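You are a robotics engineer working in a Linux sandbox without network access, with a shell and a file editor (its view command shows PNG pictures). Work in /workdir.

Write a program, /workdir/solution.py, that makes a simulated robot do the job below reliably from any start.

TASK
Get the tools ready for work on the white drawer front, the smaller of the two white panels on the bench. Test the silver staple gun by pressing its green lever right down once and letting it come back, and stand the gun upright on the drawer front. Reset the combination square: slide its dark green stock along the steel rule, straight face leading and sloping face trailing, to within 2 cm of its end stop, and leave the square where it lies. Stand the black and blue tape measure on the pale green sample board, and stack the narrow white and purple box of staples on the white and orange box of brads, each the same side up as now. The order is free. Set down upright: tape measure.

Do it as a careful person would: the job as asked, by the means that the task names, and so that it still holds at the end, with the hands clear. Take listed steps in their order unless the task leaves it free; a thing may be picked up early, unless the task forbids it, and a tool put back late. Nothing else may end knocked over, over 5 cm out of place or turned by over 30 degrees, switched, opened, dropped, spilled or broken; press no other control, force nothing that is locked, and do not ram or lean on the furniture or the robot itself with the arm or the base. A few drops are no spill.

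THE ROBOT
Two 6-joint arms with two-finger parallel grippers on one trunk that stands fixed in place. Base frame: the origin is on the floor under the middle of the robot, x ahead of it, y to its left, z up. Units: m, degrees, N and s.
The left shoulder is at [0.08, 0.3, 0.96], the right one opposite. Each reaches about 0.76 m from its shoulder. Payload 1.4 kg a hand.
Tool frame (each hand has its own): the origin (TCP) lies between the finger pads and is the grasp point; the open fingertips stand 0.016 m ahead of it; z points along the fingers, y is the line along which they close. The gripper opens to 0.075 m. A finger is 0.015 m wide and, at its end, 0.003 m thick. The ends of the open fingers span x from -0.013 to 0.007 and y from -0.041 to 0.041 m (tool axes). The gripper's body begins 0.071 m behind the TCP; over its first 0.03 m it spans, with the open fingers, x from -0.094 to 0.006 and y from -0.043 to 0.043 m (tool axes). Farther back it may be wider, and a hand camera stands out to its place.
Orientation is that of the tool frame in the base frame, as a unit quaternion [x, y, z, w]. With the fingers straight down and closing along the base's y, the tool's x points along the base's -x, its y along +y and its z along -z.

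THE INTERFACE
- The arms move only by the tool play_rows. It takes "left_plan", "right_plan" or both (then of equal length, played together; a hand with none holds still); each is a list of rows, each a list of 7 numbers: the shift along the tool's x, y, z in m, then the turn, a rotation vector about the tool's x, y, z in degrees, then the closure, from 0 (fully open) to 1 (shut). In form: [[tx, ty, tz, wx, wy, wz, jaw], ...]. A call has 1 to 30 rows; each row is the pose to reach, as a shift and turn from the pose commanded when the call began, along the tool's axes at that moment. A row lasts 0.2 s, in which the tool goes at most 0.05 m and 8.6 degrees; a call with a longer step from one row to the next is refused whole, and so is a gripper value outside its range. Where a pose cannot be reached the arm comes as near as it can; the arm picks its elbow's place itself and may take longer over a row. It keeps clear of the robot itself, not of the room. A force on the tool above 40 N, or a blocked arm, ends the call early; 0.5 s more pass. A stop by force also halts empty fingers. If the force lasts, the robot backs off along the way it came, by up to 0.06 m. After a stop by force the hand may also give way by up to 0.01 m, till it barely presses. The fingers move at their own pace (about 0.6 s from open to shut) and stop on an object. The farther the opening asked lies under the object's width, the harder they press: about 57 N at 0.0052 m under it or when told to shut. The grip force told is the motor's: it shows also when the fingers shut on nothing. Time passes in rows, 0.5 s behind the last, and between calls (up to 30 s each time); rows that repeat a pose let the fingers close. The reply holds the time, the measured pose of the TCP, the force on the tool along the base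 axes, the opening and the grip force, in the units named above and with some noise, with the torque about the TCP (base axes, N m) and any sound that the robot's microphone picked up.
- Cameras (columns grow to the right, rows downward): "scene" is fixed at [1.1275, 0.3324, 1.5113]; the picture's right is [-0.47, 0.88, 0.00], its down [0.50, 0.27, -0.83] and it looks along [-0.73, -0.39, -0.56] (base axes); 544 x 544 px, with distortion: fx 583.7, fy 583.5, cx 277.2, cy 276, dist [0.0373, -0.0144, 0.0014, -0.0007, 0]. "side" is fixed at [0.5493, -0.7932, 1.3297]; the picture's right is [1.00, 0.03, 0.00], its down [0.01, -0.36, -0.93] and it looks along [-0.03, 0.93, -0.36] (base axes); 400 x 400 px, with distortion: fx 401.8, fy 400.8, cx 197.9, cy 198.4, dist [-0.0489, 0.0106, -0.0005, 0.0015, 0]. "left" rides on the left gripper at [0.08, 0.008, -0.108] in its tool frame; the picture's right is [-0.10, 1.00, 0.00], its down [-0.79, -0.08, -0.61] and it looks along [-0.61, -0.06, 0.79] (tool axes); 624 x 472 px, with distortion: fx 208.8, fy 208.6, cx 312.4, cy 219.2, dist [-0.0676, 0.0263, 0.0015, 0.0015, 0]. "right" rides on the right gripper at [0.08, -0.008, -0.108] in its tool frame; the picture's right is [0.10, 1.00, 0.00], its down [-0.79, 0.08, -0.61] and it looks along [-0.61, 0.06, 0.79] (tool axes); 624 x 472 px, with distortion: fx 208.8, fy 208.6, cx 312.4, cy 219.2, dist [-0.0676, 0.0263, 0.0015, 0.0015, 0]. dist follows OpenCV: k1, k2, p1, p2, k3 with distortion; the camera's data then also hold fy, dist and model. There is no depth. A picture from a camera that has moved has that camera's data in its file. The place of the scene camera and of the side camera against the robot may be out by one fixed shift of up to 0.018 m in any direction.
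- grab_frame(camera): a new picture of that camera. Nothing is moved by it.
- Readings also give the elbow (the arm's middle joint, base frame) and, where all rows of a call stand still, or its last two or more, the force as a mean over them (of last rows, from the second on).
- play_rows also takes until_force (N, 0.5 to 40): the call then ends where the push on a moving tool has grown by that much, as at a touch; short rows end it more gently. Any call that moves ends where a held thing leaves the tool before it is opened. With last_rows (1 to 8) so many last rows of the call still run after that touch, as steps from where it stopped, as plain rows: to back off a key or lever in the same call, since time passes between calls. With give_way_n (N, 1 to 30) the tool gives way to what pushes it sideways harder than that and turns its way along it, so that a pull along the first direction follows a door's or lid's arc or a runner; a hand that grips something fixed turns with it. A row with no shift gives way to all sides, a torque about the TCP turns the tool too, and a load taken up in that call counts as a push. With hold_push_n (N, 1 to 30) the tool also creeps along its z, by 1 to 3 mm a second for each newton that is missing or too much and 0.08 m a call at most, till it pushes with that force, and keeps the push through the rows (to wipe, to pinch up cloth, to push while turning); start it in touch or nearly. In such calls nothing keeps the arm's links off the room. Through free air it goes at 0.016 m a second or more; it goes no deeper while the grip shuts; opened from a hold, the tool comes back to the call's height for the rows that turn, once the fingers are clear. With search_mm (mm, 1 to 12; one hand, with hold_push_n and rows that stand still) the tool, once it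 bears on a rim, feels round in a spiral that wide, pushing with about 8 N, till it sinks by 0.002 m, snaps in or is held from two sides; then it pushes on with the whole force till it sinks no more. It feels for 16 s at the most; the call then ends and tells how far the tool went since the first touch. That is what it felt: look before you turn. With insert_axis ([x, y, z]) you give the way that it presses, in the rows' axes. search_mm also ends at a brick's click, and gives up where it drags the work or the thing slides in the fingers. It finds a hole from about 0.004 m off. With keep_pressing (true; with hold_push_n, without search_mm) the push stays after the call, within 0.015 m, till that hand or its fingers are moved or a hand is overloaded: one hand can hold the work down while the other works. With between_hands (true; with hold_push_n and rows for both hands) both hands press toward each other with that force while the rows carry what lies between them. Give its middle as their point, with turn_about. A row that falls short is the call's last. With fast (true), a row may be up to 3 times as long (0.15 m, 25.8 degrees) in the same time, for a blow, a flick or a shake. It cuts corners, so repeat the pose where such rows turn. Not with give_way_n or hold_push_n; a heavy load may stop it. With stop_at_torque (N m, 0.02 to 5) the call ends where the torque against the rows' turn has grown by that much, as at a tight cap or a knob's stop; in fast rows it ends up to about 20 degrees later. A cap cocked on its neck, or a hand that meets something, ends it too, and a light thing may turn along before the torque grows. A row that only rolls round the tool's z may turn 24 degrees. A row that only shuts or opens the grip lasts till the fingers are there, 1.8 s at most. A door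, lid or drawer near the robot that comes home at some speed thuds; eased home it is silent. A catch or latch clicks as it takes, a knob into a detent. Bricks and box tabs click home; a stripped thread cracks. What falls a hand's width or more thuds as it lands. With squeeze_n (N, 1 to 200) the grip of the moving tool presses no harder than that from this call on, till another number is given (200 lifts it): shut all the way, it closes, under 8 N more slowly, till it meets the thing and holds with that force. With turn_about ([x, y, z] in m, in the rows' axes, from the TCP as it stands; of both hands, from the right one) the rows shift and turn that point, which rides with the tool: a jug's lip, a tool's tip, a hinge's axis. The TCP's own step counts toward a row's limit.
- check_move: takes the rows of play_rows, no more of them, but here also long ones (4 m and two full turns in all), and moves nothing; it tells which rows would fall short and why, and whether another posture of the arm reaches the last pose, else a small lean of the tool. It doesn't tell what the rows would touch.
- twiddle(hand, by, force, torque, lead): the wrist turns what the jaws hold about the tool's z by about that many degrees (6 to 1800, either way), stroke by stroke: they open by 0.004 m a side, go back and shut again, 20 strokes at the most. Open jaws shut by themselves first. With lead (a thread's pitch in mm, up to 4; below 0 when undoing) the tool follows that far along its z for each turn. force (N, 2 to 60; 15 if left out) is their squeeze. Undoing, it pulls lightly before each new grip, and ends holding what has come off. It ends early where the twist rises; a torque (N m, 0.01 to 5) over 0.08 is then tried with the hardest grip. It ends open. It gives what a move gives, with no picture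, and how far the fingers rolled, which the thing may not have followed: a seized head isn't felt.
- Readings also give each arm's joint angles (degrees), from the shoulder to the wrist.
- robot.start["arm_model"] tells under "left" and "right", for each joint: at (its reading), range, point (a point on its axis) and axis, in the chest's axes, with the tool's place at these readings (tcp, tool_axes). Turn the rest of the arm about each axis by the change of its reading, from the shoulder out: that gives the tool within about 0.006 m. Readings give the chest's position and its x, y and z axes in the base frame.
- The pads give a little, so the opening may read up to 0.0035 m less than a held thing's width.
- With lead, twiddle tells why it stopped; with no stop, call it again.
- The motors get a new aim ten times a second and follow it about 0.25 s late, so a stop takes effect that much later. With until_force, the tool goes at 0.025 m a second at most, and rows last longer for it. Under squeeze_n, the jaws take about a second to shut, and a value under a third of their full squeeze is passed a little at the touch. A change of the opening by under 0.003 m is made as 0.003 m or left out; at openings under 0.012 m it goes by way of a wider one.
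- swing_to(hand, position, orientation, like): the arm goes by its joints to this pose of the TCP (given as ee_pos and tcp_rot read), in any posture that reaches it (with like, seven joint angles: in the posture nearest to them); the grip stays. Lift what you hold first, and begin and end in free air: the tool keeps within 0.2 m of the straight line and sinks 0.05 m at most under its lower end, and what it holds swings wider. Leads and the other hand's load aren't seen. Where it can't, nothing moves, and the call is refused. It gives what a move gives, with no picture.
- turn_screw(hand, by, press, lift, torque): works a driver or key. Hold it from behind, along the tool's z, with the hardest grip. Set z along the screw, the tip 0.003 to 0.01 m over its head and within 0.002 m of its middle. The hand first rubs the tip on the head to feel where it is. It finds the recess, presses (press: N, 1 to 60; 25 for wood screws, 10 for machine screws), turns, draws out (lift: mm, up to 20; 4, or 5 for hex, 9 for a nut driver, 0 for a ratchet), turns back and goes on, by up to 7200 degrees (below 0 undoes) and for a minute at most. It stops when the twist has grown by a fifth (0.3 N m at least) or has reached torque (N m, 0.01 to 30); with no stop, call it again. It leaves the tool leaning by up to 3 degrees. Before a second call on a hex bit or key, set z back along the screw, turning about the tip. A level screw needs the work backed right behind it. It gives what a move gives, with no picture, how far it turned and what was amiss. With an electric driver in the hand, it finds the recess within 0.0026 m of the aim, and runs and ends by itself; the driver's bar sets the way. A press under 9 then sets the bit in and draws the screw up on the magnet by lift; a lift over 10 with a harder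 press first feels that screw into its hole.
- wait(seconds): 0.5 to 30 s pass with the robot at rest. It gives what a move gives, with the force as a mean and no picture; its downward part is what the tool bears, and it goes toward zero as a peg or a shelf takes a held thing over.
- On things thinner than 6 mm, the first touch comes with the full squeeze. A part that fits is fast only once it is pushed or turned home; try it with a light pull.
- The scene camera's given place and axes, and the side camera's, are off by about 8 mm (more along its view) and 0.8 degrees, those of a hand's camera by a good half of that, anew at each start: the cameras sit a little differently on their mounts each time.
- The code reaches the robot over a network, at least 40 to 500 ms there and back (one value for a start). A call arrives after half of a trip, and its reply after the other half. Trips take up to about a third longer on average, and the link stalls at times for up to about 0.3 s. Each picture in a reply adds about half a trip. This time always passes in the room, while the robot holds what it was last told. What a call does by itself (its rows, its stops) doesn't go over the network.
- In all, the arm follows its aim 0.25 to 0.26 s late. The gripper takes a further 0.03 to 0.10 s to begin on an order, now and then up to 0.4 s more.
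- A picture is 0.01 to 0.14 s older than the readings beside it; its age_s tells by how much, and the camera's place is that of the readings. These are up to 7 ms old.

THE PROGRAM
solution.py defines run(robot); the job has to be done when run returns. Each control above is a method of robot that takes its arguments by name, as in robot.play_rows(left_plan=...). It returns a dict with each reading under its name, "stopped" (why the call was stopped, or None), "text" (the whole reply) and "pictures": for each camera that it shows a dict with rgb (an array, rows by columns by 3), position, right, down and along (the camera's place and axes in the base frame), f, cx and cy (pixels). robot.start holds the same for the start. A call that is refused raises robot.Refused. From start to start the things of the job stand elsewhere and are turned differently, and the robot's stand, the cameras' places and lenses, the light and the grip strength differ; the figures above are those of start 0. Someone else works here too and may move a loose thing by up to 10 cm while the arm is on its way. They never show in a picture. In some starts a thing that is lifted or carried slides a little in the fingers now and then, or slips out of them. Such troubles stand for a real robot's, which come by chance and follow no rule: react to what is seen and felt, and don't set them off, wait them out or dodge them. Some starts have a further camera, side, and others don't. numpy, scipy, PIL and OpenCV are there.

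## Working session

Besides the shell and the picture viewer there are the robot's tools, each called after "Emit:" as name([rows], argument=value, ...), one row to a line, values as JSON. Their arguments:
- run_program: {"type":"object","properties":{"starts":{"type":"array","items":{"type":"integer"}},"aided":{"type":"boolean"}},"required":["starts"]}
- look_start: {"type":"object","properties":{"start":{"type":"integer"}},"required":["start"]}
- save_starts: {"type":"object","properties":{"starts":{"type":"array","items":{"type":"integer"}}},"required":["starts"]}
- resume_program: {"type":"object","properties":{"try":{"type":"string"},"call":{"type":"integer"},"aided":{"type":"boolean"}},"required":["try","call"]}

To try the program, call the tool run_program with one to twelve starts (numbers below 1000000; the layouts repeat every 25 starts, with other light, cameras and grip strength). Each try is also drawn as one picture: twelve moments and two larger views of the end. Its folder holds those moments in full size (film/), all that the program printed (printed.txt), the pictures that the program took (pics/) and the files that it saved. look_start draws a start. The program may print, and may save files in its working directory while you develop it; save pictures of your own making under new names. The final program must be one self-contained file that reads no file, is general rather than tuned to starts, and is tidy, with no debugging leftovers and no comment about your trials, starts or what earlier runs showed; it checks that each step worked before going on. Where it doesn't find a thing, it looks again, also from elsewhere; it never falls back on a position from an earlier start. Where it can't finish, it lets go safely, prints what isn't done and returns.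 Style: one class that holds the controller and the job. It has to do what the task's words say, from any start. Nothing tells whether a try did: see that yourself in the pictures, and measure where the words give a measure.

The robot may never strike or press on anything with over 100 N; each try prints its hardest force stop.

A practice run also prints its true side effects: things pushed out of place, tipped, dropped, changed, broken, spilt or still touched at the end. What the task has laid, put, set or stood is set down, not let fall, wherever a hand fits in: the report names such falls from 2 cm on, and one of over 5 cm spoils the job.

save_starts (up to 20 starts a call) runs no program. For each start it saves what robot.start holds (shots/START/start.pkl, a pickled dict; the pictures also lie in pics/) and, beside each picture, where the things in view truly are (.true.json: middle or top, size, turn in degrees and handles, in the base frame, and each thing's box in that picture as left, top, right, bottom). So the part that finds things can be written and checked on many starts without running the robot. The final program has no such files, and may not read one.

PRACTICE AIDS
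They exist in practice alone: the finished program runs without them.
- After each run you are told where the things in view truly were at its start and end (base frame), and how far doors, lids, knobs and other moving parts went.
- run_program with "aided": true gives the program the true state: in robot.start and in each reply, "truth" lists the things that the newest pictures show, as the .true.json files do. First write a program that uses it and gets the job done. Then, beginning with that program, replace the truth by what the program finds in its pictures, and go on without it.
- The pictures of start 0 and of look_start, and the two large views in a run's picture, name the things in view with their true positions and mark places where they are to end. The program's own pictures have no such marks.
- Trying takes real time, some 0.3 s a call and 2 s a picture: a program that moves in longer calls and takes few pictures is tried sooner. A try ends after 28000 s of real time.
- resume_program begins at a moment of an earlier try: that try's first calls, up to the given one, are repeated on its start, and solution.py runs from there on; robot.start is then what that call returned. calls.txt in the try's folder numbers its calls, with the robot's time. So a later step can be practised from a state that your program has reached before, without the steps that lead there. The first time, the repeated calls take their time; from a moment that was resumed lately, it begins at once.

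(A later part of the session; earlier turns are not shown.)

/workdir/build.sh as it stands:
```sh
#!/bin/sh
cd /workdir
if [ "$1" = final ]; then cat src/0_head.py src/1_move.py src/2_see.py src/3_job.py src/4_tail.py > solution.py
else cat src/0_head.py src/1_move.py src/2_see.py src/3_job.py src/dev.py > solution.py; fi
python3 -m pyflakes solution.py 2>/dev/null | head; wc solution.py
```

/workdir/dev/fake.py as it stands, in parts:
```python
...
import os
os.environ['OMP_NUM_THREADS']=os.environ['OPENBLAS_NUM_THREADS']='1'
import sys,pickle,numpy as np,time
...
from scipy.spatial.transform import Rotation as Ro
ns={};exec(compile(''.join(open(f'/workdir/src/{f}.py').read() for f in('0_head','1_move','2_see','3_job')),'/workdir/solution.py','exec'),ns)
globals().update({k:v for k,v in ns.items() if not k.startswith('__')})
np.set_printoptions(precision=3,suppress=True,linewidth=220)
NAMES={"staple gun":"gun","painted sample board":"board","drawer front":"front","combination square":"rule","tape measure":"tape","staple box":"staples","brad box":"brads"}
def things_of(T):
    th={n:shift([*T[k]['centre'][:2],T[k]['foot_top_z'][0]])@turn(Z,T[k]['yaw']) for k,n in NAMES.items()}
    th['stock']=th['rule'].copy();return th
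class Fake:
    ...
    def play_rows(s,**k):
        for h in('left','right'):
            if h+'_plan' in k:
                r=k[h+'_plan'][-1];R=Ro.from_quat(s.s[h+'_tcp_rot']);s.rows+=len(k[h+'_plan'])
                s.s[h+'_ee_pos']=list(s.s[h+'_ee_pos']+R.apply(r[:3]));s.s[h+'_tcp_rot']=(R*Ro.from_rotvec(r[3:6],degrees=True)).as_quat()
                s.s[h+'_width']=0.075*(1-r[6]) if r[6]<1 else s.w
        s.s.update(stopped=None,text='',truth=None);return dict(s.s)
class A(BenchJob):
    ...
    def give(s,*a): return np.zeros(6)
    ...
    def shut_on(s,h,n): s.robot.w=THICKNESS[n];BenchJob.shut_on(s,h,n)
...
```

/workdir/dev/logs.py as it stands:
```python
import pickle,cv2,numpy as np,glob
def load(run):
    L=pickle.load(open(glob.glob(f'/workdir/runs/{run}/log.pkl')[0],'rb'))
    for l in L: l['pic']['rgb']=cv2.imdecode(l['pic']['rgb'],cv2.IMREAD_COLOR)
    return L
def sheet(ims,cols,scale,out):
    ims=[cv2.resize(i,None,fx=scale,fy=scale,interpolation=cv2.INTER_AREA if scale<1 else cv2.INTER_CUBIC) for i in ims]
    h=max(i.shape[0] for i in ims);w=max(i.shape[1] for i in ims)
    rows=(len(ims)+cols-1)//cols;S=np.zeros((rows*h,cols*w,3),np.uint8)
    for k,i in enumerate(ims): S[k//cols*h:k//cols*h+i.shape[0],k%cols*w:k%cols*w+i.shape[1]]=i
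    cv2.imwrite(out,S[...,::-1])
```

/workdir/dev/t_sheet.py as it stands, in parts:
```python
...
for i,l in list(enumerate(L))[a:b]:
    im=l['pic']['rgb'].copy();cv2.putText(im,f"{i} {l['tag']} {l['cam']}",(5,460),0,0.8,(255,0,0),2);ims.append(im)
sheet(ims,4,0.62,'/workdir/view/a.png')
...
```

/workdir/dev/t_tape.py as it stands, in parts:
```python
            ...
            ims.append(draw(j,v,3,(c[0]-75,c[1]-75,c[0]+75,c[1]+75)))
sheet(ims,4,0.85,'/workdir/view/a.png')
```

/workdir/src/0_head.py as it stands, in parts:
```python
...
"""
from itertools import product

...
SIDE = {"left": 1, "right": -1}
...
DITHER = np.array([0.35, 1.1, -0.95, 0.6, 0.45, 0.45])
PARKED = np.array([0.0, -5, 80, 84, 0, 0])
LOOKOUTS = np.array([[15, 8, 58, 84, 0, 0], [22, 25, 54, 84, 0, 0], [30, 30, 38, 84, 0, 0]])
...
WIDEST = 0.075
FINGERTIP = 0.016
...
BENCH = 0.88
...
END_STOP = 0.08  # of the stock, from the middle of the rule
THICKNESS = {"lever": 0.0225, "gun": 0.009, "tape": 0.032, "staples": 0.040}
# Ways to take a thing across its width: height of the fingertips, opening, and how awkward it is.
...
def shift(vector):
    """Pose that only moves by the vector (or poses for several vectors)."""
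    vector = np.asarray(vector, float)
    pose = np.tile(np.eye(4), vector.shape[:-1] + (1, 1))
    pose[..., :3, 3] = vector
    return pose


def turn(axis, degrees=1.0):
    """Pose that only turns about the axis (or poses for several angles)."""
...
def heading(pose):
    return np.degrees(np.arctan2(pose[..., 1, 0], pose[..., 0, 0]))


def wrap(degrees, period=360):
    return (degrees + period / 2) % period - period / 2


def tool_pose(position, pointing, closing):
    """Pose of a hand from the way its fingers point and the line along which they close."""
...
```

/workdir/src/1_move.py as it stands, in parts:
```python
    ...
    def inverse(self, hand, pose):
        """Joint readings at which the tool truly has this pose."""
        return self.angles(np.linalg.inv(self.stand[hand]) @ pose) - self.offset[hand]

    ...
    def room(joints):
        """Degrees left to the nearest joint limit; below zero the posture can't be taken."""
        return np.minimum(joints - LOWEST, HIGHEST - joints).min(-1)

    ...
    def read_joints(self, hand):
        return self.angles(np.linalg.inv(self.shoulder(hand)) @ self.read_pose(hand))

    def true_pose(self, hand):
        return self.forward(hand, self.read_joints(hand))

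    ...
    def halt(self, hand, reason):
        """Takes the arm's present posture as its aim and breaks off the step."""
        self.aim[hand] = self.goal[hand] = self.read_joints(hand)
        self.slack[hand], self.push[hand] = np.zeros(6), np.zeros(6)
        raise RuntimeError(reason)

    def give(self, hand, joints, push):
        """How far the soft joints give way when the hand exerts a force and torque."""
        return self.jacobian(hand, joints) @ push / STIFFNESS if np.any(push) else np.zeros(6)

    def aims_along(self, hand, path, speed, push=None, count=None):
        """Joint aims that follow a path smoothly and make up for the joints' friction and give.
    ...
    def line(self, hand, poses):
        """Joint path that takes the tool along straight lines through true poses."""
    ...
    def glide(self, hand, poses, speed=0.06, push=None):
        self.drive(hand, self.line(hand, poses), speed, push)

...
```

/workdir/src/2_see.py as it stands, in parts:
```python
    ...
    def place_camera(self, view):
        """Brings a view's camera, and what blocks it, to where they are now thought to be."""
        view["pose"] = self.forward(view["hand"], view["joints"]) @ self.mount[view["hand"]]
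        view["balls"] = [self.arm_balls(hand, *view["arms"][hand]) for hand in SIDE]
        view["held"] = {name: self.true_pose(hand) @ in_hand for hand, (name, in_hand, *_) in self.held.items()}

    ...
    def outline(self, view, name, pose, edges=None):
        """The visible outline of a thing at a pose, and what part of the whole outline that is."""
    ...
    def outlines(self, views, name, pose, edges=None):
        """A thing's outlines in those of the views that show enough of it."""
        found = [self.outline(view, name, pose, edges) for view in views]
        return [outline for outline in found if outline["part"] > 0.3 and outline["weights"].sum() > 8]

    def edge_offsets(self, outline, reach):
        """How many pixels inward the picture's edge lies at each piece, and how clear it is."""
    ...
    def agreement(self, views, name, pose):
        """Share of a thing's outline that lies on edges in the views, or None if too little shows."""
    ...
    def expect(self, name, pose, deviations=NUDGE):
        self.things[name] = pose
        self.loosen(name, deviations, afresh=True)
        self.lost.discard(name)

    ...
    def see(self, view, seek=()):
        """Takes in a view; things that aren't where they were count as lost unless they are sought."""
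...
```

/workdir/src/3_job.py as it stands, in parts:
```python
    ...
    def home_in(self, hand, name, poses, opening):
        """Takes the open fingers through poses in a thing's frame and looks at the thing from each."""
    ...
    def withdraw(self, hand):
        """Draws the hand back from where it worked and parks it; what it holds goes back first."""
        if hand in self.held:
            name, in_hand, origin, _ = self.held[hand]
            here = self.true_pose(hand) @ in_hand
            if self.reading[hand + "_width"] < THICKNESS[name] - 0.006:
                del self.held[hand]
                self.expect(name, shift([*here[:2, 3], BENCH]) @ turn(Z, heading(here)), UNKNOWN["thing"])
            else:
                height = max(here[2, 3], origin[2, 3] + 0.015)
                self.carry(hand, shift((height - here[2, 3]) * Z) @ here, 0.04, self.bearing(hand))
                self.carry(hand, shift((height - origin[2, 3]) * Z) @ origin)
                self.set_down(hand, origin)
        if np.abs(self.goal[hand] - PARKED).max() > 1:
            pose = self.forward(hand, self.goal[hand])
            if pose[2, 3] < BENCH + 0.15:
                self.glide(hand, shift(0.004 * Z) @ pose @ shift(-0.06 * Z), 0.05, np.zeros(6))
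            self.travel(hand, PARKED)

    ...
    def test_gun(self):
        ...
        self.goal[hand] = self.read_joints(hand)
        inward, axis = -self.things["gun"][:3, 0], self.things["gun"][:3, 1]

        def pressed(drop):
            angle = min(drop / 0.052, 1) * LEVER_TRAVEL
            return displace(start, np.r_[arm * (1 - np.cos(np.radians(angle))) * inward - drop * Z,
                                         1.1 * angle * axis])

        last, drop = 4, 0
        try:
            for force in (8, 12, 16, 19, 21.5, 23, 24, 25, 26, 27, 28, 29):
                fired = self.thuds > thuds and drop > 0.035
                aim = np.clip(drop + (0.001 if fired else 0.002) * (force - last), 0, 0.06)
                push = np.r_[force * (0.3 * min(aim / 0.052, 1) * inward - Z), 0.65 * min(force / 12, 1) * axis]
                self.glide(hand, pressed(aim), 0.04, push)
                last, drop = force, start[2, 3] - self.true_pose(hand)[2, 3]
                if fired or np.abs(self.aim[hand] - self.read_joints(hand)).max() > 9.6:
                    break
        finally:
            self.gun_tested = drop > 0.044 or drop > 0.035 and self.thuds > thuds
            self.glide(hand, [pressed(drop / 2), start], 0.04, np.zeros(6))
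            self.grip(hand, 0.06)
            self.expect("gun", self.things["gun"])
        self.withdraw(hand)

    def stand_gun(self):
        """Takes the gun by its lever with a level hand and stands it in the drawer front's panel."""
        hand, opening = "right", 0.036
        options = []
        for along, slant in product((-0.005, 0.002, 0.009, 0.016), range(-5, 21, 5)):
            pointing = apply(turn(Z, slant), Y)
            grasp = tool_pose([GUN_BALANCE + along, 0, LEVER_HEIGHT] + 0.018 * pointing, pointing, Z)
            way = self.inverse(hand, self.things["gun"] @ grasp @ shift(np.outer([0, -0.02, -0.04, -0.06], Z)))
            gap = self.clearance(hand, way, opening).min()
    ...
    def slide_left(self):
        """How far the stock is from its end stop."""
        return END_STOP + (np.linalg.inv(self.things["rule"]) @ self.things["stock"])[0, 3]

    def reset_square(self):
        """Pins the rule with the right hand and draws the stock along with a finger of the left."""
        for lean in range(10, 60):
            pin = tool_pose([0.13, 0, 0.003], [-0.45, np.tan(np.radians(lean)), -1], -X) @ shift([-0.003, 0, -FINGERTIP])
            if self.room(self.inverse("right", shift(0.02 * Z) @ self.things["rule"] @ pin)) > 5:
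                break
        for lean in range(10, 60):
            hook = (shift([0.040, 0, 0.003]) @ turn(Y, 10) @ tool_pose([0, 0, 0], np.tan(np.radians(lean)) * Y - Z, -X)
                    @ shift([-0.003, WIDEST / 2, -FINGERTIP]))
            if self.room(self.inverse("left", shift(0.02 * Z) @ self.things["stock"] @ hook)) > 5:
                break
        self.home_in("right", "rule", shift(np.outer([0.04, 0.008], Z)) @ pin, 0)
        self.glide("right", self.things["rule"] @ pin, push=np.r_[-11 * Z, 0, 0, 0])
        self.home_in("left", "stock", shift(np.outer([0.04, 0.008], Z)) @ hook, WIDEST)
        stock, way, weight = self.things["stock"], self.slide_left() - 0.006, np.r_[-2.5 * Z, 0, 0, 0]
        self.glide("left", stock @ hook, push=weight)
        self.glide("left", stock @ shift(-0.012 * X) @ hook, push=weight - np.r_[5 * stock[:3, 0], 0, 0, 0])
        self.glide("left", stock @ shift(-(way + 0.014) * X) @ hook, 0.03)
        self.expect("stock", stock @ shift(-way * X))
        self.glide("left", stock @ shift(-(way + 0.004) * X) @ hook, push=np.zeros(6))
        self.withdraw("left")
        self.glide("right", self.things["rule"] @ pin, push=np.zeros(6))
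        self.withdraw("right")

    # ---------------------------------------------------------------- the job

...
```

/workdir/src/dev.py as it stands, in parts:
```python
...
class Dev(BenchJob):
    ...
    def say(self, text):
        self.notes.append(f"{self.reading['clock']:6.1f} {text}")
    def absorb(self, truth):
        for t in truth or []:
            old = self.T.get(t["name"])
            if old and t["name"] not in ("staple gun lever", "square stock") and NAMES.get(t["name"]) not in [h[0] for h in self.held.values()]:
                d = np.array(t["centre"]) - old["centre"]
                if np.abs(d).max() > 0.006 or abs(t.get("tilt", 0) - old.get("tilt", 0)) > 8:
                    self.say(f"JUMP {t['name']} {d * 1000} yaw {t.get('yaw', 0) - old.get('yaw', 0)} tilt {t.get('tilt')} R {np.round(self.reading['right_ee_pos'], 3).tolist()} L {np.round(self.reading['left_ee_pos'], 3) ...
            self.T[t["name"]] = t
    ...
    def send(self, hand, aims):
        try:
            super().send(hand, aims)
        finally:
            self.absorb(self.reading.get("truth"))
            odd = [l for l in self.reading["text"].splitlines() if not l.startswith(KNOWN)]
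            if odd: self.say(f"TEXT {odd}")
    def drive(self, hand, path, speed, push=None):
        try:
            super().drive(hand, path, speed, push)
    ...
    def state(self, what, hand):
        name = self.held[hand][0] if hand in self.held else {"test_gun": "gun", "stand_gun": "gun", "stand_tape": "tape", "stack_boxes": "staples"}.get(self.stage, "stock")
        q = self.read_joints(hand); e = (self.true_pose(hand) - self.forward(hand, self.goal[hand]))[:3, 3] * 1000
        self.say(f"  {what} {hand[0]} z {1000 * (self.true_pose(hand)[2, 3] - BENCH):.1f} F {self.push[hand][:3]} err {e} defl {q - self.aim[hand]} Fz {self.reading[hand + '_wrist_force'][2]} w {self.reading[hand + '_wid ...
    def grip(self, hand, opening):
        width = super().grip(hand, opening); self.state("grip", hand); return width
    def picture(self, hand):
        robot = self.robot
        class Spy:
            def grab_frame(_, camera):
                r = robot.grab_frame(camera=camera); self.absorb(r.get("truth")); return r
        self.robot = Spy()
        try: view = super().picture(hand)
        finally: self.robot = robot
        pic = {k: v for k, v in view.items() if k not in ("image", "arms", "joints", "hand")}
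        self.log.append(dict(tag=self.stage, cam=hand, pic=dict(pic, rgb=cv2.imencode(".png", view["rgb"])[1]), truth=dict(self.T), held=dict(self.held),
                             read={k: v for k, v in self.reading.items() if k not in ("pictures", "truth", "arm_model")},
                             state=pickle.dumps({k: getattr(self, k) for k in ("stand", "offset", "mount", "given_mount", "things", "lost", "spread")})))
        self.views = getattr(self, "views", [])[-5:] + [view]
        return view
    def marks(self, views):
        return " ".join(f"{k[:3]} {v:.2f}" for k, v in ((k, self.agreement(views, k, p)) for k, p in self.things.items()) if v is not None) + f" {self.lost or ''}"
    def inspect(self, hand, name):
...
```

```bash
cd /workdir/runs; grep -v "JUMP lamp" 017_start3/notes.txt | awk '$1>304 && $1<400' | cut -c1-210; for s in 0 8; do echo; grep -v "JUMP lamp" 017_start$s/notes.txt | sed -n '/reset_square/,$p' | cut -c1-210; done; for s in 0 3 8; do grep -B3 -A3 thud 017_start$s/notes.txt | cut -c1-200; done
```

```text
 304.3   search brads 0.50 False
 304.3   search brads 0.50 False
 304.3 survey#40 (0,) 3s fro 0.99 sto 0.87 boa 0.99 rul 0.89 gun 0.97 tap 0.95 sta 0.92  gun [1.  6.3] boa [2.2 4.3] fro [-2.   6.5] rul [-0.1  5. ] tap [3.1 3.5] sta [2.1 3.2] bra [1.6 3.2] slide 0.0809
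 304.3 reset_square
 311.0   look#46 rule step [ 0.6  1.6 -0.8] [ 0.1 -0.3  0. ] at [138.   -3.5  54.2] | fro 1.00 sto 0.87 boa 1.00 rul 0.88 tap 0.95 
 322.9   look#47 rule step [-2.1 -0.4 -1. ] [-0.1 -0.   0.3] at [134.6  -2.6  18.8] | fro 0.97 sto 0.81 boa 1.00 rul 0.87 tap 0.93 
 329.8   move r z 15.4 F [ -0.  -0. -11.] err [-3.5 -4.  -2.5] defl [ 0.  -4.1 -2.  -2.4  2.6  0.8] Fz 8.9 w 0.0 [0.609, 0.041, 0.888] 0.08 t [0.57, 0.03, 0.881]
 334.0   look#48 stock step [-0.3 -0.2 -1.5] [-0.1  0.3 -0.6] at [ 7.3 -7.3 63.3] | fro 0.95 sto 0.67 rul 0.95 
 345.7   look#49 stock step [ 2.  -0.8 -0.3] [-0.   0.  -0.4] at [ 8.2 -7.5 29. ] | fro 0.96 sto 0.77 rul 0.91 
 358.3   move l z 24.7 F [-0.  -0.  -2.5] err [-0.8  0.3  1. ] defl [-0.  -0.2 -1.2 -0.2  0.6  0.2] Fz 3.6 w 0.0749 [0.609, 0.041, 0.888] 0.08 t [0.57, 0.03, 0.881]
 359.9   move l z 31.3 F [-0.1  5.  -2.5] err [6.2 3.1 7.6] defl [-1.5 -1.2 -0.9 -5.6 -2.8 -1.3] Fz 4.9 w 0.0749 [0.609, 0.041, 0.888] 0.0797 t [0.57, 0.03, 0.881]
 364.7   move l z 25.8 F [-0.1  5.  -2.5] err [-0.1 19.2  2. ] defl [-0.6 -0.5 -1.5 -1.8 -1.8 -1.1] Fz 3.2 w 0.0749 [0.609, 0.057, 0.888] 0.0641 t [0.57, 0.03, 0.881]
 366.3   move l z 33.6 F [0. 0. 0.] err [5.8 8.3 9.9] defl [ 0.6 -1.2  0.3 -0.5  1.4  0.6] Fz 1.5 w 0.0749 [0.609, 0.056, 0.888] 0.0646 t [0.57, 0.03, 0.881]
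 368.7   move l z 72.1 F [0. 0. 0.] err [ 0.7  1.6 -2.2] defl [ 0.2  0.9  0.1 -0.6 -0.1  0.4] Fz -0.3 w 0.0749 [0.609, 0.056, 0.888] 0.0646 t [0.57, 0.03, 0.881]
 374.6   move r z 19.5 F [0. 0. 0.] err [-0.2  0.2  1.5] defl [-0.  -0.2  0.2  0.2 -0.2  0.1] Fz -0.3 w 0.0 [0.609, 0.056, 0.888] 0.0646 t [0.57, 0.03, 0.881]
 377.0   move r z 68.1 F [0. 0. 0.] err [-0.9 -1.5 -6.1] defl [ 0.1  0.5  1.5 -0.6 -0.5  0.2] Fz -2.8 w 0.0 [0.609, 0.056, 0.888] 0.0646 t [0.57, 0.03, 0.881]
 398.3   search brads 0.50 False
 398.3   search stock 0.50 True
 398.3   search brads 0.50 False
 398.3 survey#50 (0,) 4s fro 0.99 sto 0.85 boa 0.99 rul 0.89 gun 0.96 tap 0.93 sta 0.92  gun [1.2 6. ] boa [2.2 4.2] fro [-1.9  6.2] rul [0.2 5. ] tap [3.2 3.4] sta [2.1 3.4] bra [1.5 3.5] slide 0.0652
 398.3 reset_square

 294.7 reset_square
 302.1   look#46 rule step [ 0.2  0.7 -1.4] [ 0.2 -0.2  0.1] at [137.    0.1  52.9] | sto 0.88 fro 1.00 boa 1.00 rul 0.86 tap 0.96 
 307.9   look#47 rule step [-1.5 -0.3 -0.8] [ 0.1 -0.   0.3] at [135.1  -1.   24.9] | sto 0.82 fro 0.99 boa 1.00 rul 0.86 tap 1.00 
 310.7   move r z 15.9 F [ -0.  -0. -11.] err [-2.  -1.9 -2. ] defl [ 0.  -4.  -1.8 -3.3  3.4  1. ] Fz 11.1 w 0.0 [0.559, 0.141, 0.888] 0.08 t [0.52, 0.13, 0.881]
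 314.2   look#48 stock step [-0.1  0.2 -1.1] [-0.  -0.   0.1] at [ 5.8 -1.5 64.7] | sto 0.84 fro 0.96 rul 0.98 
 316.9   look#49 stock step [ 0.3  0.1 -1. ] [ 0.1  0.  -0. ] at [ 6.5 -2.3 31. ] | sto 0.83 rul 1.00 
 330.1   move l z 24.8 F [-0.  -0.  -2.5] err [-0.4 -0.3 -0.6] defl [-0.  -0.6 -0.8  0.1  0.3  0.1] Fz 3.5 w 0.075 [0.559, 0.141, 0.888] 0.08 t [0.52, 0.13, 0.881]
 331.9   move l z 24.7 F [ 0.1  5.  -2.5] err [-0.1  3.1 -0.7] defl [-1.7 -0.7 -1.1 -2.4 -3.4 -1.3] Fz 4.0 w 0.075 [0.559, 0.141, 0.888] 0.0794 t [0.52, 0.13, 0.881]
 336.0   move l z 24.1 F [ 0.1  5.  -2.5] err [ 0.4 -4.7 -1.4] defl [-2.1 -0.3 -1.4 -1.8 -4.7 -1.9] Fz 4.1 w 0.075 [0.559, 0.208, 0.888] 0.0125 t [0.52, 0.13, 0.881]
 337.8   move l z 24.5 F [0. 0. 0.] err [-0.5 -0.2 -0.9] defl [ 0.3 -0.9  0.3 -0.2 -0.8  0.1] Fz -2.1 w 0.075 [0.559, 0.209, 0.888] 0.0123 t [0.52, 0.13, 0.881]
 340.3   move l z 80.0 F [0. 0. 0.] err [-0.3  1.  -5.6] defl [ 0.2  1.1  0.2 -0.  -0.4  0.4] Fz -3.2 w 0.075 [0.559, 0.209, 0.888] 0.0123 t [0.52, 0.13, 0.881]
 345.8   move r z 19.9 F [0. 0. 0.] err [-1.1  0.6  1.8] defl [ 0.1 -0.5  0.4 -0.1  0.3  0.2] Fz -1.3 w 0.0 [0.559, 0.209, 0.888] 0.0123 t [0.52, 0.13, 0.881]
 348.3   move r z 69.4 F [0. 0. 0.] err [-0.5  0.  -6. ] defl [ 0.1  0.8  1.4 -0.9 -0.3  0.3] Fz -1.1 w 0.0 [0.559, 0.209, 0.888] 0.0123 t [0.52, 0.13, 0.881]
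 372.1   search brads 0.50 False
 372.1   search brads 0.50 False
 372.1 survey#50 (0,) 4s sto 0.88 fro 1.00 boa 1.00 rul 0.85 gun 0.85 tap 0.77 sta 0.82  gun [ 5.2 -0.5] boa [ 3.3 -1.7] fro [ 1.7 -3.3] rul [ 4.9 -1.2] tap [ 4.9 -2.2] sta [ 3.3 -1.1] bra [ 3.  -1.1] slide 0.0

 291.4 reset_square
 296.9   look#46 rule step [ 0.1 -1.5 -1.1] [-0.  -0.4  0. ] at [137.   -1.6  54.7] | sto 0.83 fro 1.00 boa 1.00 rul 0.86 tap 0.59 
 299.2   look#47 rule step [-0.3  0.6  0.3] [0.1 0.  0.1] at [136.9  -0.4  25.9] | sto 0.80 fro 1.00 boa 1.00 rul 0.90 tap 0.71 
 302.0   move r z 16.0 F [ -0.  -0. -11.] err [-3.6 -4.  -1.9] defl [-0.  -4.1 -1.5 -2.   2.8  0.8] Fz 11.0 w 0.0 [0.559, 0.091, 0.888] 0.08 t [0.52, 0.08, 0.881]
 305.8   look#48 stock step [-0.7  1.4 -0.6] [ 0.1 -0.2 -0.1] at [ 7.8  0.6 63.6] | sto 0.80 fro 0.92 rul 1.00 
 308.5   look#49 stock step [-0.1  0.2 -0.5] [ 0.  -0.   0.4] at [ 6.1 -2.9 34. ] | sto 0.70 fro 0.97 rul 1.00 
 310.5   move l z 25.7 F [-0.  -0.  -2.5] err [-0.7  0.   0.5] defl [ 0.2 -0.5 -0.5  0.1  0.3 -0.1] Fz 2.6 w 0.0745 [0.559, 0.091, 0.888] 0.08 t [0.52, 0.08, 0.881]
 312.3   move l z 26.2 F [-0.1  5.  -2.5] err [-0.4  2.6  1. ] defl [-1.7  0.1 -2.2 -2.1 -3.  -1.6] Fz 3.6 w 0.075 [0.559, 0.091, 0.888] 0.08 t [0.52, 0.08, 0.881]
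 316.8   move l z 30.0 F [-0.1  5.  -2.5] err [4.3 1.5 4.8] defl [-1.5 -0.5 -1.7 -2.9 -3.5 -1.6] Fz 4.1 w 0.075 [0.559, 0.166, 0.888] 0.0048 t [0.52, 0.08, 0.881]
 318.5   move l z 26.6 F [0. 0. 0.] err [2.4 3.3 1.4] defl [ 0.6 -0.4 -0.1  0.  -0.2  0.5] Fz 1.1 w 0.0747 [0.559, 0.166, 0.888] 0.0046 t [0.52, 0.081, 0.881]
 321.1   move l z 82.3 F [0. 0. 0.] err [ 1.3 -0.6 -1.7] defl [ 0.2  1.1  0.1 -0.2 -0.4  0.4] Fz -1.5 w 0.0747 [0.559, 0.166, 0.888] 0.0046 t [0.52, 0.081, 0.881]
 326.6   move r z 18.1 F [0. 0. 0.] err [-2.2 -1.3  0. ] defl [-0.2  0.5 -0.2  0.7 -0.1  0. ] Fz 0.2 w 0.0 [0.559, 0.167, 0.888] 0.0046 t [0.52, 0.081, 0.881]
 329.1   move r z 76.4 F [0. 0. 0.] err [0.8 0.6 0.7] defl [ 0.3  0.9 -0.3  0.  -0.6  0.2] Fz 0.2 w 0.0 [0.559, 0.167, 0.888] 0.0046 t [0.52, 0.081, 0.881]
 353.1 survey#50 (0,) 2s sto 0.85 fro 1.00 bra 0.89 boa 0.99 rul 0.86 gun 0.96 tap 0.81 sta 0.87  gun [ 9.2 11.2] boa [11.6  8.6] fro [ 4.8 12.6] rul [5.3 8.2] tap [11.8  8.7] sta [11.6  5.9] bra [11.9  6.8] sl
  60.0   move r z 75.9 F [ -0.    4.9 -23. ] err [-5.1  1.6 -0.7] defl [-1.8 -7.  -4.8 -4.9  3.7  0.3] Fz 21.7 w 0.0223 [0.529, -0.099, 0.942] -91.0 t1 15.1
  61.3   move r z 74.1 F [ -0.    5.5 -24. ] err [-5.6  1.8  0.2] defl [-1.9 -7.6 -4.8 -5.2  3.9  0.5] Fz 23.7 w 0.0223 [0.529, -0.098, 0.942] -91.0 t1 15.9
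  62.6   move r z 71.5 F [ -0.    5.9 -25. ] err [-5.9  2.6 -0.6] defl [-2.2 -7.8 -4.8 -5.6  4.7  0.5] Fz 22.8 w 0.0223 [0.529, -0.098, 0.942] -91.0 t1 16.9
  64.0 TEXT ['heard: thud']
  64.0   move r z 69.1 F [ -0.    6.6 -26. ] err [-6.   2.8 -0.4] defl [-2.2 -8.2 -5.2 -5.7  4.6  0.8] Fz 25.3 w 0.0223 [0.529, -0.097, 0.942] -91.0 t1 17.3
  65.3   move r z 65.9 F [ -0.   7. -27.] err [-6.4  3.3 -2.2] defl [-2.4 -8.1 -5.6 -5.7  5.2  0.8] Fz 25.4 w 0.0223 [0.529, -0.097, 0.942] -91.0 t1 17.9
  69.4   move r z 113.1 F [0. 0. 0.] err [-3.8  4.3 -0.3] defl [-0.1 -0.6  0.5  0.5  1.8  0.5] Fz -0.8 w 0.022 [0.528, -0.096, 0.942] -91.0 t2 -0.0
  64.0   move r z 72.6 F [ -0.1   4.4 -21.5] err [-6.2  2.9 -1.2] defl [-1.6 -7.5 -4.2 -7.4  4.1  0.8] Fz 20.5 w 0.0232 [0.578, -0.199, 0.942] -90.0 t1 14.1
  65.4   move r z 69.1 F [ -0.1   5.2 -23. ] err [-5.   3.4 -0.5] defl [-1.9 -7.6 -5.6 -7.2  4.9  1.1] Fz 21.5 w 0.0232 [0.579, -0.199, 0.942] -90.0 t0 15.7
  66.6   move r z 66.6 F [ -0.1   5.8 -24. ] err [-5.   3.9 -0.6] defl [-2.1 -8.1 -5.9 -7.5  5.4  1.1] Fz 21.6 w 0.0232 [0.579, -0.199, 0.942] -90.0 t0 16.7
  67.8 TEXT ['heard: thud']
  67.8   move r z 63.0 F [ -0.1   6.4 -25. ] err [-5.2  4.5 -1.6] defl [-2.3 -8.8 -5.6 -8.3  6.   1.2] Fz 25.8 w 0.0232 [0.579, -0.198, 0.942] -90.0 t0 17.7
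  69.0   move r z 59.0 F [ -0.1   7.1 -26. ] err [-5.6  4.4 -3. ] defl [-2.5 -9.4 -5.8 -8.5  6.   1.3] Fz 25.4 w 0.0232 [0.579, -0.198, 0.942] -91.0 t0 17.7
  72.8   move r z 108.3 F [0. 0. 0.] err [ 0.5  3.4 -0.8] defl [-0.2 -0.  -0.3  0.2  1.8  0.5] Fz 1.6 w 0.0232 [0.58, -0.197, 0.942] -90.0 t0 -0.0
  62.5   move r z 77.0 F [ -0.1   4.6 -23. ] err [-6.2  1.3 -0.6] defl [-1.9 -7.3 -4.9 -5.7  4.   0.5] Fz 22.4 w 0.0225 [0.53, -0.149, 0.942] -90.0 t0 14.6
  63.9   move r z 75.2 F [ -0.1   5.1 -24. ] err [-6.2  1.5  0.1] defl [-2.  -7.5 -5.5 -5.6  4.2  0.5] Fz 23.0 w 0.0225 [0.53, -0.149, 0.942] -90.0 t0 15.4
  65.2   move r z 72.1 F [ -0.2   5.6 -25. ] err [-6.6  2.1 -1.1] defl [-2.1 -7.9 -5.3 -6.3  4.7  0.6] Fz 23.1 w 0.0225 [0.53, -0.148, 0.942] -90.0 t0 16.3
  66.6 TEXT ['heard: thud']
  66.6   move r z 67.0 F [ -0.2   6.3 -26. ] err [-6.9  2.2 -3. ] defl [-2.4 -8.1 -5.4 -6.5  5.2  0.7] Fz 25.5 w 0.0225 [0.53, -0.148, 0.942] -90.0 t0 17.4
  67.9   move r z 65.3 F [ -0.2   7.2 -27. ] err [-7.3  2.4 -0.7] defl [-2.5 -8.8 -6.2 -6.2  5.1  0.8] Fz 26.9 w 0.0227 [0.53, -0.148, 0.942] -90.0 t0 18.0
  71.8   move r z 111.8 F [0. 0. 0.] err [-0.8  3.9 -0.3] defl [-0.1 -0.2 -0.2  0.3  1.6 -0.1] Fz 0.7 w 0.0225 [0.53, -0.147, 0.942] -90.0 t0 -0.0
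```

```bash
cd /workdir/dev; cat > t_pics.py <<'E'
from logs import *
import sys
L=load(sys.argv[1]);ims=[]
for i in map(int,sys.argv[2:]):
    l=L[i];im=l['pic']['rgb'].copy();cv2.putText(im,f"{i} {l['tag']} {l['cam']}",(5,460),0,0.8,(255,0,0),2);ims.append(im)
sheet(ims,3 if len(ims)>4 else 2,0.85 if len(ims)>4 else 1.2,'/workdir/view/a.png')
E
python3 t_pics.py 017_start3 47 48 49 79
```

```text
(no output)
```

View /workdir/view/a.png

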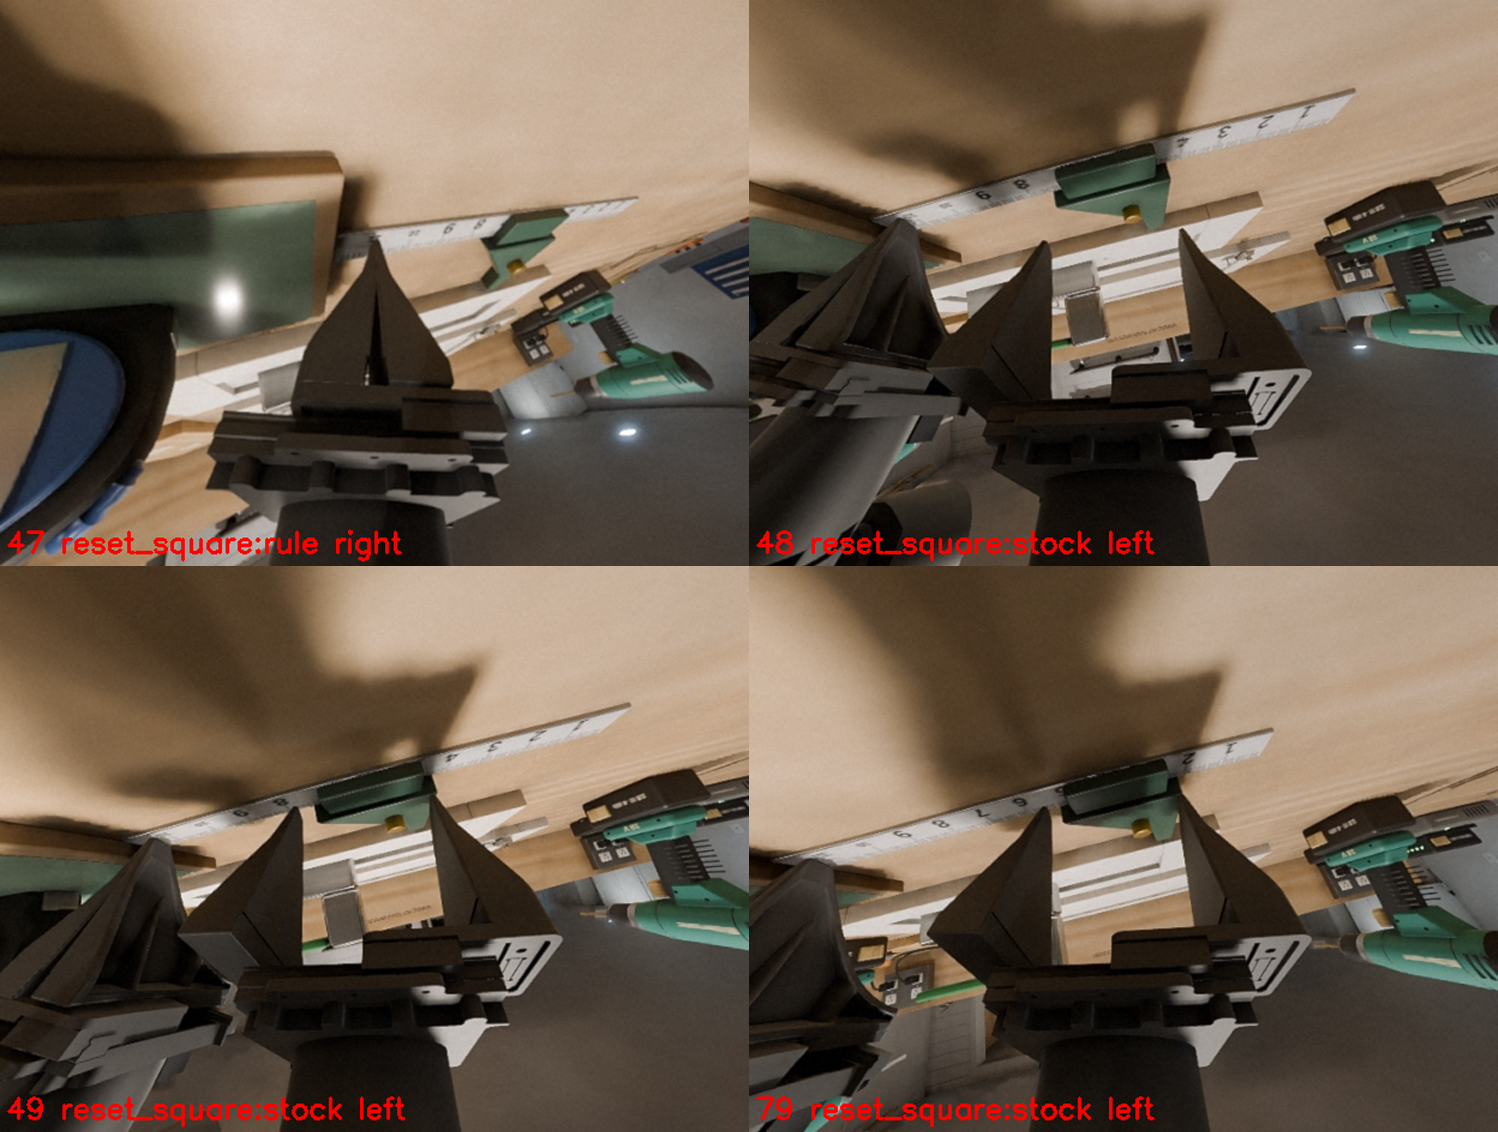

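```bash
cd /workdir/dev; cat > rep.py <<'E'
import os
os.environ['OMP_NUM_THREADS']=os.environ['OPENBLAS_NUM_THREADS']='1'
"""replay logged pictures through the perception"""
import sys,time,numpy as np,cv2,pickle
sys.path.insert(0,'/workdir/dev')
from logs import *
ns={};exec(''.join(open(f'/workdir/src/{f}.py').read() for f in('0_head','1_move','2_see','3_job')),ns)
globals().update({k:v for k,v in ns.items() if not k.startswith('__')})
np.set_printoptions(precision=1,suppress=True,linewidth=220)
NAMES={"staple gun":"gun","painted sample board":"board","drawer front":"front","combination square":"rule","tape measure":"tape","staple box":"staples","brad box":"brads"}
def things_of(T):
    th={}
    for k,n in NAMES.items():
        if k in T: t=T[k];th[n]=shift([*t['centre'][:2],t['foot_top_z'][0]])@turn(Z,t['yaw'])
    if 'rule' in th and 'square stock' in T: th['stock']=th['rule']@shift((T['square stock']['now']-.08)*X)
    return th
class R:
    def grab_frame(s,camera): return dict(pictures={camera:s.l['pic']})
class J(BenchJob):
    def view(s,l):
        s.robot.l=l;s.reading=l['read'];v=s.picture(l['cam']);v['l']=l;return v
    def restore(s,l):
        for k,v in pickle.loads(l['state']).items(): setattr(s,k,v)
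        s.reading=l['read'];s.held=dict(l['held']);s.tr=things_of(l['truth'])
        s.goal={h:s.read_joints(h) for h in SIDE};s.aim=dict(s.goal);s.opening={h:s.reading[h+'_width'] for h in SIDE}
def job(L):
    r=R();ll=[next(l for l in L if l['cam']==c) for c in('left','right')]
    rd=dict(ll[0]['read']);rd.update({k:v for k,v in ll[1]['read'].items() if k.startswith('right')});rd['pictures']={l['cam']:l['pic'] for l in ll};r.start=rd
    j=J(r);j.tr=things_of(L[5]['truth']);return j
def errors(j):
    """errors after the best rigid 2-D alignment"""
    ns=[n for n in j.things if n in j.tr and n not in j.lost];a=np.array([j.things[n][:2,3] for n in ns]);b=np.array([j.tr[n][:2,3] for n in ns])
    yaw=np.median([wrap(heading(j.things[n])-heading(j.tr[n]),180) for n in ns]);Rm=turn(Z,-yaw)[:2,:2];d=(a-a.mean(0))@Rm.T+a.mean(0)-b;m=np.median(d,0)
    return f'all {m*1000} {yaw:.1f} | '+' '.join(f"{n[:3]} {1000*np.linalg.norm(e-m):.1f}/{1000*(j.things[n][2,3]-j.tr[n][2,3]):.0f}/{wrap(heading(j.things[n])-heading(j.tr[n])-yaw,180 if n in('front','board','rule','tape') else 360):.1f}" for n,e in zip(ns,d))+f' lost {j.lost or ""}'
def fmt(j,V): return ' '.join(f'{k[:3]} {v:.2f}' for k,v in ((k,j.agreement(V,k,p)) for k,p in j.things.items()) if v is not None)
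def draw(j,v,sc=2,box=None):
    im=cv2.resize(v['rgb'],None,fx=sc,fy=sc,interpolation=cv2.INTER_CUBIC)
    j.place_camera(v)
    for n,p in j.things.items():
        o=j.outline(v,n,p)
        if len(o['points'])<2: continue
        off,cl=j.edge_offsets(o,3)
        for u,r,c in zip(o['pixels'],off,cl): cv2.circle(im,tuple(np.round((u+.5)*sc-.5).astype(int)),1,(0,0,255) if c>.5 and abs(r)<1.5 else (255,0,0),-1)
    return im if box is None else im[box[1]*sc:box[3]*sc,box[0]*sc:box[2]*sc]
E
cat > t_hook.py <<'E'
from rep import *
for run in ('017_start3','017_start0','017_start8'):
    L=load(run);j=job(L);j.restore(L[50]);print(run,'read at look',job(L).view(L[49])['joints'])
    j.restore(L[49]);j.see(j.view(L[49]))
    for lean in range(10, 60):
        hook = (shift([0.040, 0, 0.003]) @ turn(Y, 10) @ tool_pose([0, 0, 0], np.tan(np.radians(lean)) * Y - Z, -X)@ shift([-0.003, WIDEST / 2, -FINGERTIP]))
        if j.room(j.inverse("left", shift(0.02 * Z) @ j.things["stock"] @ hook)) > 5: break
    st=j.things['stock']
    for d in (0,.012,.08):
        q=j.inverse('left',st@shift(-d*X)@hook);print(lean,q,j.give('left',q,np.r_[0,5,-2.5,0,0,0]))
E
python3 t_hook.py
```

```text
017_start3 read at look [-35.   55.9  41.7  52.4  26.9 -29.9]
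38 [-34.9  55.1  44.7  50.2  27.2 -30. ] [1.8 1.1 1.  4.6 3.4 1.1]
38 [-33.8  52.2  50.1  47.2  26.7 -29. ] [1.8 1.1 1.  4.6 3.5 1.1]
38 [-27.1  41.1  70.2  35.4  23.3 -22.6] [1.8 1.  1.  4.  3.7 1.1]
017_start0 read at look [-23.9  53.9  41.1  73.5  13.8 -19.2]
18 [-23.8  53.3  43.6  71.6  13.8 -19.2] [1.7 0.9 0.8 3.1 3.9 1.1]
18 [-22.5  51.1  47.5  69.4  13.6 -17.9] [1.7 0.9 0.8 2.9 4.  1.1]
18 [-14.9  43.1  62.   61.1  11.7 -10.2] [1.7 0.9 0.7 2.2 4.1 1.1]
017_start8 read at look [-31.7  53.   41.9  68.   21.  -25.8]
22 [-31.7  52.6  44.8  65.7  21.1 -25.6] [1.6 1.  0.9 3.7 3.7 1.1]
22 [-30.5  49.9  49.7  63.1  20.8 -24.4] [1.6 1.  0.9 3.6 3.7 1.1]
22 [-23.2  39.6  67.9  52.9  18.8 -17.1] [1.6 0.9 0.8 2.9 4.  1.1]
```

```bash
cd /workdir; tail -6 runs/017_start4/calls.txt; cat > solution.py <<'E'
def run(robot):
    def show(r, t): print(t, r["clock"], r["right_ee_pos"], r["right_wrist_force"], r["right_width"], r["stopped"], [l for l in r["text"].splitlines() if not l.startswith(("clock","left","right","chest"))])
    r = robot.start; show(r, "start"); print([k for k in r if k.startswith("right")])
    try:
        r = robot.swing_to(hand="right", position=list(r["right_ee_pos"]), orientation=list(r["right_tcp_rot"]), like=list(r["right_joint angles"])); show(r, "swing")
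    except robot.Refused as e: print("refused", e)
    r = robot.play_rows(right_plan=[[0,0,0,0,0,0,1]]*4); show(r, "hold")
    r = robot.play_rows(right_plan=[[0,0,0,0,0,0,0.2]]*4); show(r, "open")
E
```

```text
35 66.0 s play_rows
36 67.4 s play_rows
37 69.3 s play_rows
38 74.1 s play_rows
39 75.9 s play_rows
40 78.2 s play_rows
```

Emit:
resume_program(try="017_start4", call=37)

```text
start 4: the program ran to its end; ended at 74 s after 3 calls; force stops 0; side effects: none; picture: runs/018_start4/film.png
truly, at the start (base frame, m): staple gun lever middle [0.58, -0.225, 0.985], turned to -0.0 degrees (shut 0.0, open 18.0); staple gun middle [0.58, -0.2, 0.942], turned -90.0 degrees; drawer front middle [0.75, -0.05, 0.889], turned -90.0 degrees; tape measure middle [0.48, -0.14, 0.913], turned -90.0 degrees; painted sample board middle [0.58, -0.235, 0.886], turned -90.0 degrees; square stock middle [0.609, 0.041, 0.888], slid to 0.08 (shut 0.0, open 0.18); staple box middle [0.506, 0.1, 0.892], turned -52.0 degrees; brad box middle [0.48, -0.26, 0.895], turned -90.0 degrees; combination square middle [0.57, 0.03, 0.881], turned -90.0 degrees; lamp lead connector middle [0.725, -0.395, 0.884], turned -90.0 degrees; lamp lead middle [0.73, -0.455, 0.883]; lamp lead splice middle [0.73, -0.53, 0.883], turned -90.0 degrees
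truly, at the end (base frame, m): staple gun lever middle [0.59, -0.215, 0.985], turned to -0.0 degrees (shut 0.0, open 18.0); staple gun middle [0.592, -0.19, 0.942], turned -96.0 degrees; drawer front middle [0.75, -0.05, 0.889], turned -90.0 degrees; tape measure middle [0.48, -0.14, 0.913], turned -90.0 degrees; painted sample board middle [0.58, -0.234, 0.886], turned -90.0 degrees; square stock middle [0.609, 0.041, 0.888], slid to 0.08 (shut 0.0, open 0.18); staple box middle [0.506, 0.1, 0.892], turned -52.0 degrees; brad box middle [0.48, -0.26, 0.895], turned -90.0 degrees; lamp lead connector middle [0.725, -0.395, 0.884], turned -90.0 degrees; lamp lead middle [0.73, -0.455, 0.883]; impact driver middle [0.821, -0.432, 1.023], turned 10.0 degrees; impact driver direction switch middle [0.794, -0.436, 1.122], turned to -24.0 degrees (shut -24.0, open 24.0); impact driver battery left release key middle [0.852, -0.387, 0.906], turned to -0.0 degrees (shut 0.0, open 8.0); impact driver battery middle [0.83, -0.43, 0.905], turned 10.0 degrees; lamp lead splice middle [0.73, -0.53, 0.883], turned -90.0 degrees; impact driver trigger middle [0.859, -0.425, 1.04], slid to -0.0 (shut 0.0, open 0.008)
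truly, parts that move: staple gun lever turns from 0 (shut) to 18 (open) degrees: -0 at the start, -0 to 18 on the way, -0 at the end; square stock slides from 0 (shut) to 180 (open) mm: 80 at the start, 80 to 80 on the way, 80 at the end; impact driver trigger slides from 0 (shut) to 8 (open) mm: -0 at the start, -0 to -0 on the way, -0 at the end; impact driver battery left release key turns from 0 (shut) to 8 (open) degrees: -0 at the start, -0 to -0 on the way, -0 at the end; impact driver direction switch turns from -24 (shut) to 24 (open) degrees: -24 at the start, -24 to -24 on the way, -24 at the end
start 69.3 [0.5873, -0.2741, 0.9867] [-6.4, -0.1, 6.3] 0.0233 stopped in row 4 (right hand): the arm was blocked; the commanded pose is now the measured one ['stops so far: 1', 'stopped in row 4 (right hand): the arm was blocked; the commanded pose is now the measured one']
['right_ee_pos', 'right_tcp_rot', 'right_wrist_force', 'right_ft_torque', 'right_width', 'right_grip_force', 'right_joint angles', 'right_elbow', "right joints allow a turn about the tool's z of"]
swing 70.3 [0.588, -0.2739, 0.993] [9.5, -4.1, 4.5] 0.0231 None ['stops so far: 1']
hold 71.9 [0.5879, -0.274, 0.993] [3.3, -1.7, 3.2] 0.0231 None ['stops so far: 1']
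open 73.7 [0.5878, -0.2744, 0.9928] [1.2, -0.1, 0.5] 0.0602 None ['stops so far: 1']
```

```bash
cd /workdir; python3 - <<'E'
p='src/1_move.py';s=open(p).read()
s=s.replace('''        self.aim[hand] = self.goal[hand] = self.read_joints(hand)
        self.slack[hand], self.push[hand] = np.zeros(6), np.zeros(6)
        raise RuntimeError(reason)
''','''        self.aim[hand] = self.goal[hand] = self.read_joints(hand)
        self.slack[hand], self.sag[hand], self.push[hand] = np.zeros((3, 6))
        position, orientation, like = (list(self.reading[f"{hand}_{key}"])
                                       for key in ("ee_pos", "tcp_rot", "joint angles"))
        with suppress(self.robot.Refused):
            self.reading = self.robot.swing_to(hand=hand, position=position, orientation=orientation, like=like)
        raise RuntimeError(reason)
''')
open(p,'w').write(s)
p='src/0_head.py';s=open(p).read()
s=s.replace("from itertools import product","from contextlib import suppress\nfrom itertools import product")
s=s.replace('"staples": 0.040}','"staples": 0.040, "stock": 0.057}')
s=s.replace("PARKED = ","STRAIN = 9.5  # a joint that gives way farther than this counts as blocked\nPARKED = ")
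open(p,'w').write(s)
p='src/2_see.py';s=open(p).read()
s=s.replace('''        return [outline for outline in found if outline["part"] > 0.3 and outline["weights"].sum() > 8]
''','''        least = 0.3 if len(views) == 1 else 0.12
        return [outline for outline in found if outline["part"] > least and outline["weights"].sum() > 8]
''')
open(p,'w').write(s)
p='src/3_job.py';s=open(p).read()
a=s.index('        last, drop = 4, 0');b=s.index('    def stand_gun')
s=s[:a]+'''        last, drop = 4, 0
        try:
            for force in (8, 12, 16, 19, 21.5, 23, 24, 25, 26, 27, 28, 29):
                home = self.thuds > thuds and drop > 0.035
                deeper = min(drop + 0.002 * (force - last) * (not home), 0.06)
                push = np.r_[force * (0.3 * min(deeper / 0.052, 1) * inward - Z), 0.65 * min(force / 12, 1) * axis]
                aims = self.aims_along(hand, self.line(hand, pressed(deeper)), 0.04, push)
                joints = self.read_joints(hand)
                self.send(hand, np.clip(aims + aims[-1:], joints - STRAIN, joints + STRAIN))
                last, drop = force, start[2, 3] - self.true_pose(hand)[2, 3]
                if home:
                    break
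            self.glide(hand, [pressed(drop / 2), start], 0.04, np.zeros(6))
        finally:
            self.gun_tested = drop > (0.035 if self.thuds > thuds else 0.044)
            self.expect("gun", self.things["gun"])
            self.grip(hand, 0.06)
        self.withdraw(hand)

'''+s[b:]
a=s.index('    def reset_square');b=s.index('    # ---------------------------------------------------------------- the job')
s=s[:a]+'''    def touch_down(self, hand, name, point, slant, opening, force):
        """Presses the fingertips of an upright or outward leaning hand on a point of a thing."""
        for lean in range(10, 60):
            pose = tool_pose(point, [slant, np.tan(np.radians(lean)), -1], -X) @ shift([-0.003, 0, -FINGERTIP])
            if self.room(self.inverse(hand, shift(0.02 * Z) @ self.things[name] @ pose)) > 5:
                break
        self.home_in(hand, name, shift(np.outer([0.045, 0.012], Z)) @ pose, opening)
        self.glide(hand, self.things[name] @ pose, 0.03, np.r_[-force * Z, 0, 0, 0])

    def reset_square(self):
        """Pins the rule with the right hand and slides the stock by its block with the left."""
        self.touch_down("right", "rule", [0.13, 0, 0.003], -0.45, 0, 11)
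        self.touch_down("left", "stock", [-0.001, -0.002, 0.003], 0, WIDEST, 2.5)
        self.shut_on("left", "stock")
        stock, start = self.things["stock"], self.true_pose("left")
        along, way, slid = -stock[:3, 0], self.slide_left() - 0.005, 0
        try:
            for force in (4, 6, 8):
                self.glide("left", shift(way * along) @ start, 0.03, np.r_[force * along - 2.5 * Z, 0, 0, 0])
                slid = (self.true_pose("left") - start)[:3, 3] @ along
                if slid > way - 0.004:
                    break
            self.glide("left", shift(slid * along) @ start, push=np.zeros(6))
        finally:
            self.expect("stock", shift(slid * along) @ stock)
            self.grip("left", WIDEST)
        self.withdraw("left")
        self.withdraw("right")

'''+s[b:]
s=s.replace('''            if pose[2, 3] < BENCH + 0.15:
                self.glide(hand, shift(0.004 * Z) @ pose @ shift(-0.06 * Z), 0.05, np.zeros(6))
''','''            if self.push[hand].any():
                self.glide(hand, pose, push=np.zeros(6))
            if pose[2, 3] < BENCH + 0.15:
                self.glide(hand, shift(0.004 * Z) @ pose @ shift(-0.06 * Z), 0.05)
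''')
open(p,'w').write(s)
p='src/dev.py';s=open(p).read()
s=s.replace('''if old and t["name"] not in''','''if old and "lamp" not in t["name"] and t["name"] not in''')
s=s.replace('''            if odd: self.say(f"TEXT {odd}")
''','''            if odd: self.say(f"TEXT {odd}")
            if self.stage == "test_gun" and self.push[hand][2] < -20: self.state("press", hand)
''')
open(p,'w').write(s)
E
sh build.sh; cd dev; python3 fake.py 0 3 4 9
```

```text
 1311  8510 72421 solution.py
== start 0
   tape board right cost [1.8] tilt -22 open 0.07 h 0.035 turn -15 lift 0.042
   staples brads right cost [1.6] tilt -30 open 0.07 h 0.018 turn 8 lift 0.045
The tools are ready.
   rows 1022 cpu 1.8
== start 3
   tape board right cost [1.2] tilt 30 open 0.07 h 0.037 turn -17 lift 0.027
   staples brads right cost [2.0] tilt 22 open 0.07 h 0.019 turn 61 lift 0.045
The tools are ready.
   rows 1038 cpu 1.8
== start 4
   tape board right cost [1.6] tilt -30 open 0.07 h 0.037 turn -15 lift 0.027
   staples None left cost [inf, 6.0] tilt 22 open 0.07 h 0.019 turn -8 lift 0.015
   staples brads right cost [1.7] tilt 0 open 0.07 h 0.021 turn -30 lift 0.045
The tools are ready.
   rows 1125 cpu 1.9
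== start 9
   tape board right cost [1.8] tilt 22 open 0.07 h 0.035 turn -14 lift 0.042
   staples None left cost [inf, 12.2] tilt 15 open 0.07 h 0.025 turn -56 lift 0.030
   staples brads right cost [1.3] tilt 15 open 0.07 h 0.020 turn 60 lift 0.045
The tools are ready.
   rows 1159 cpu 4.0
```

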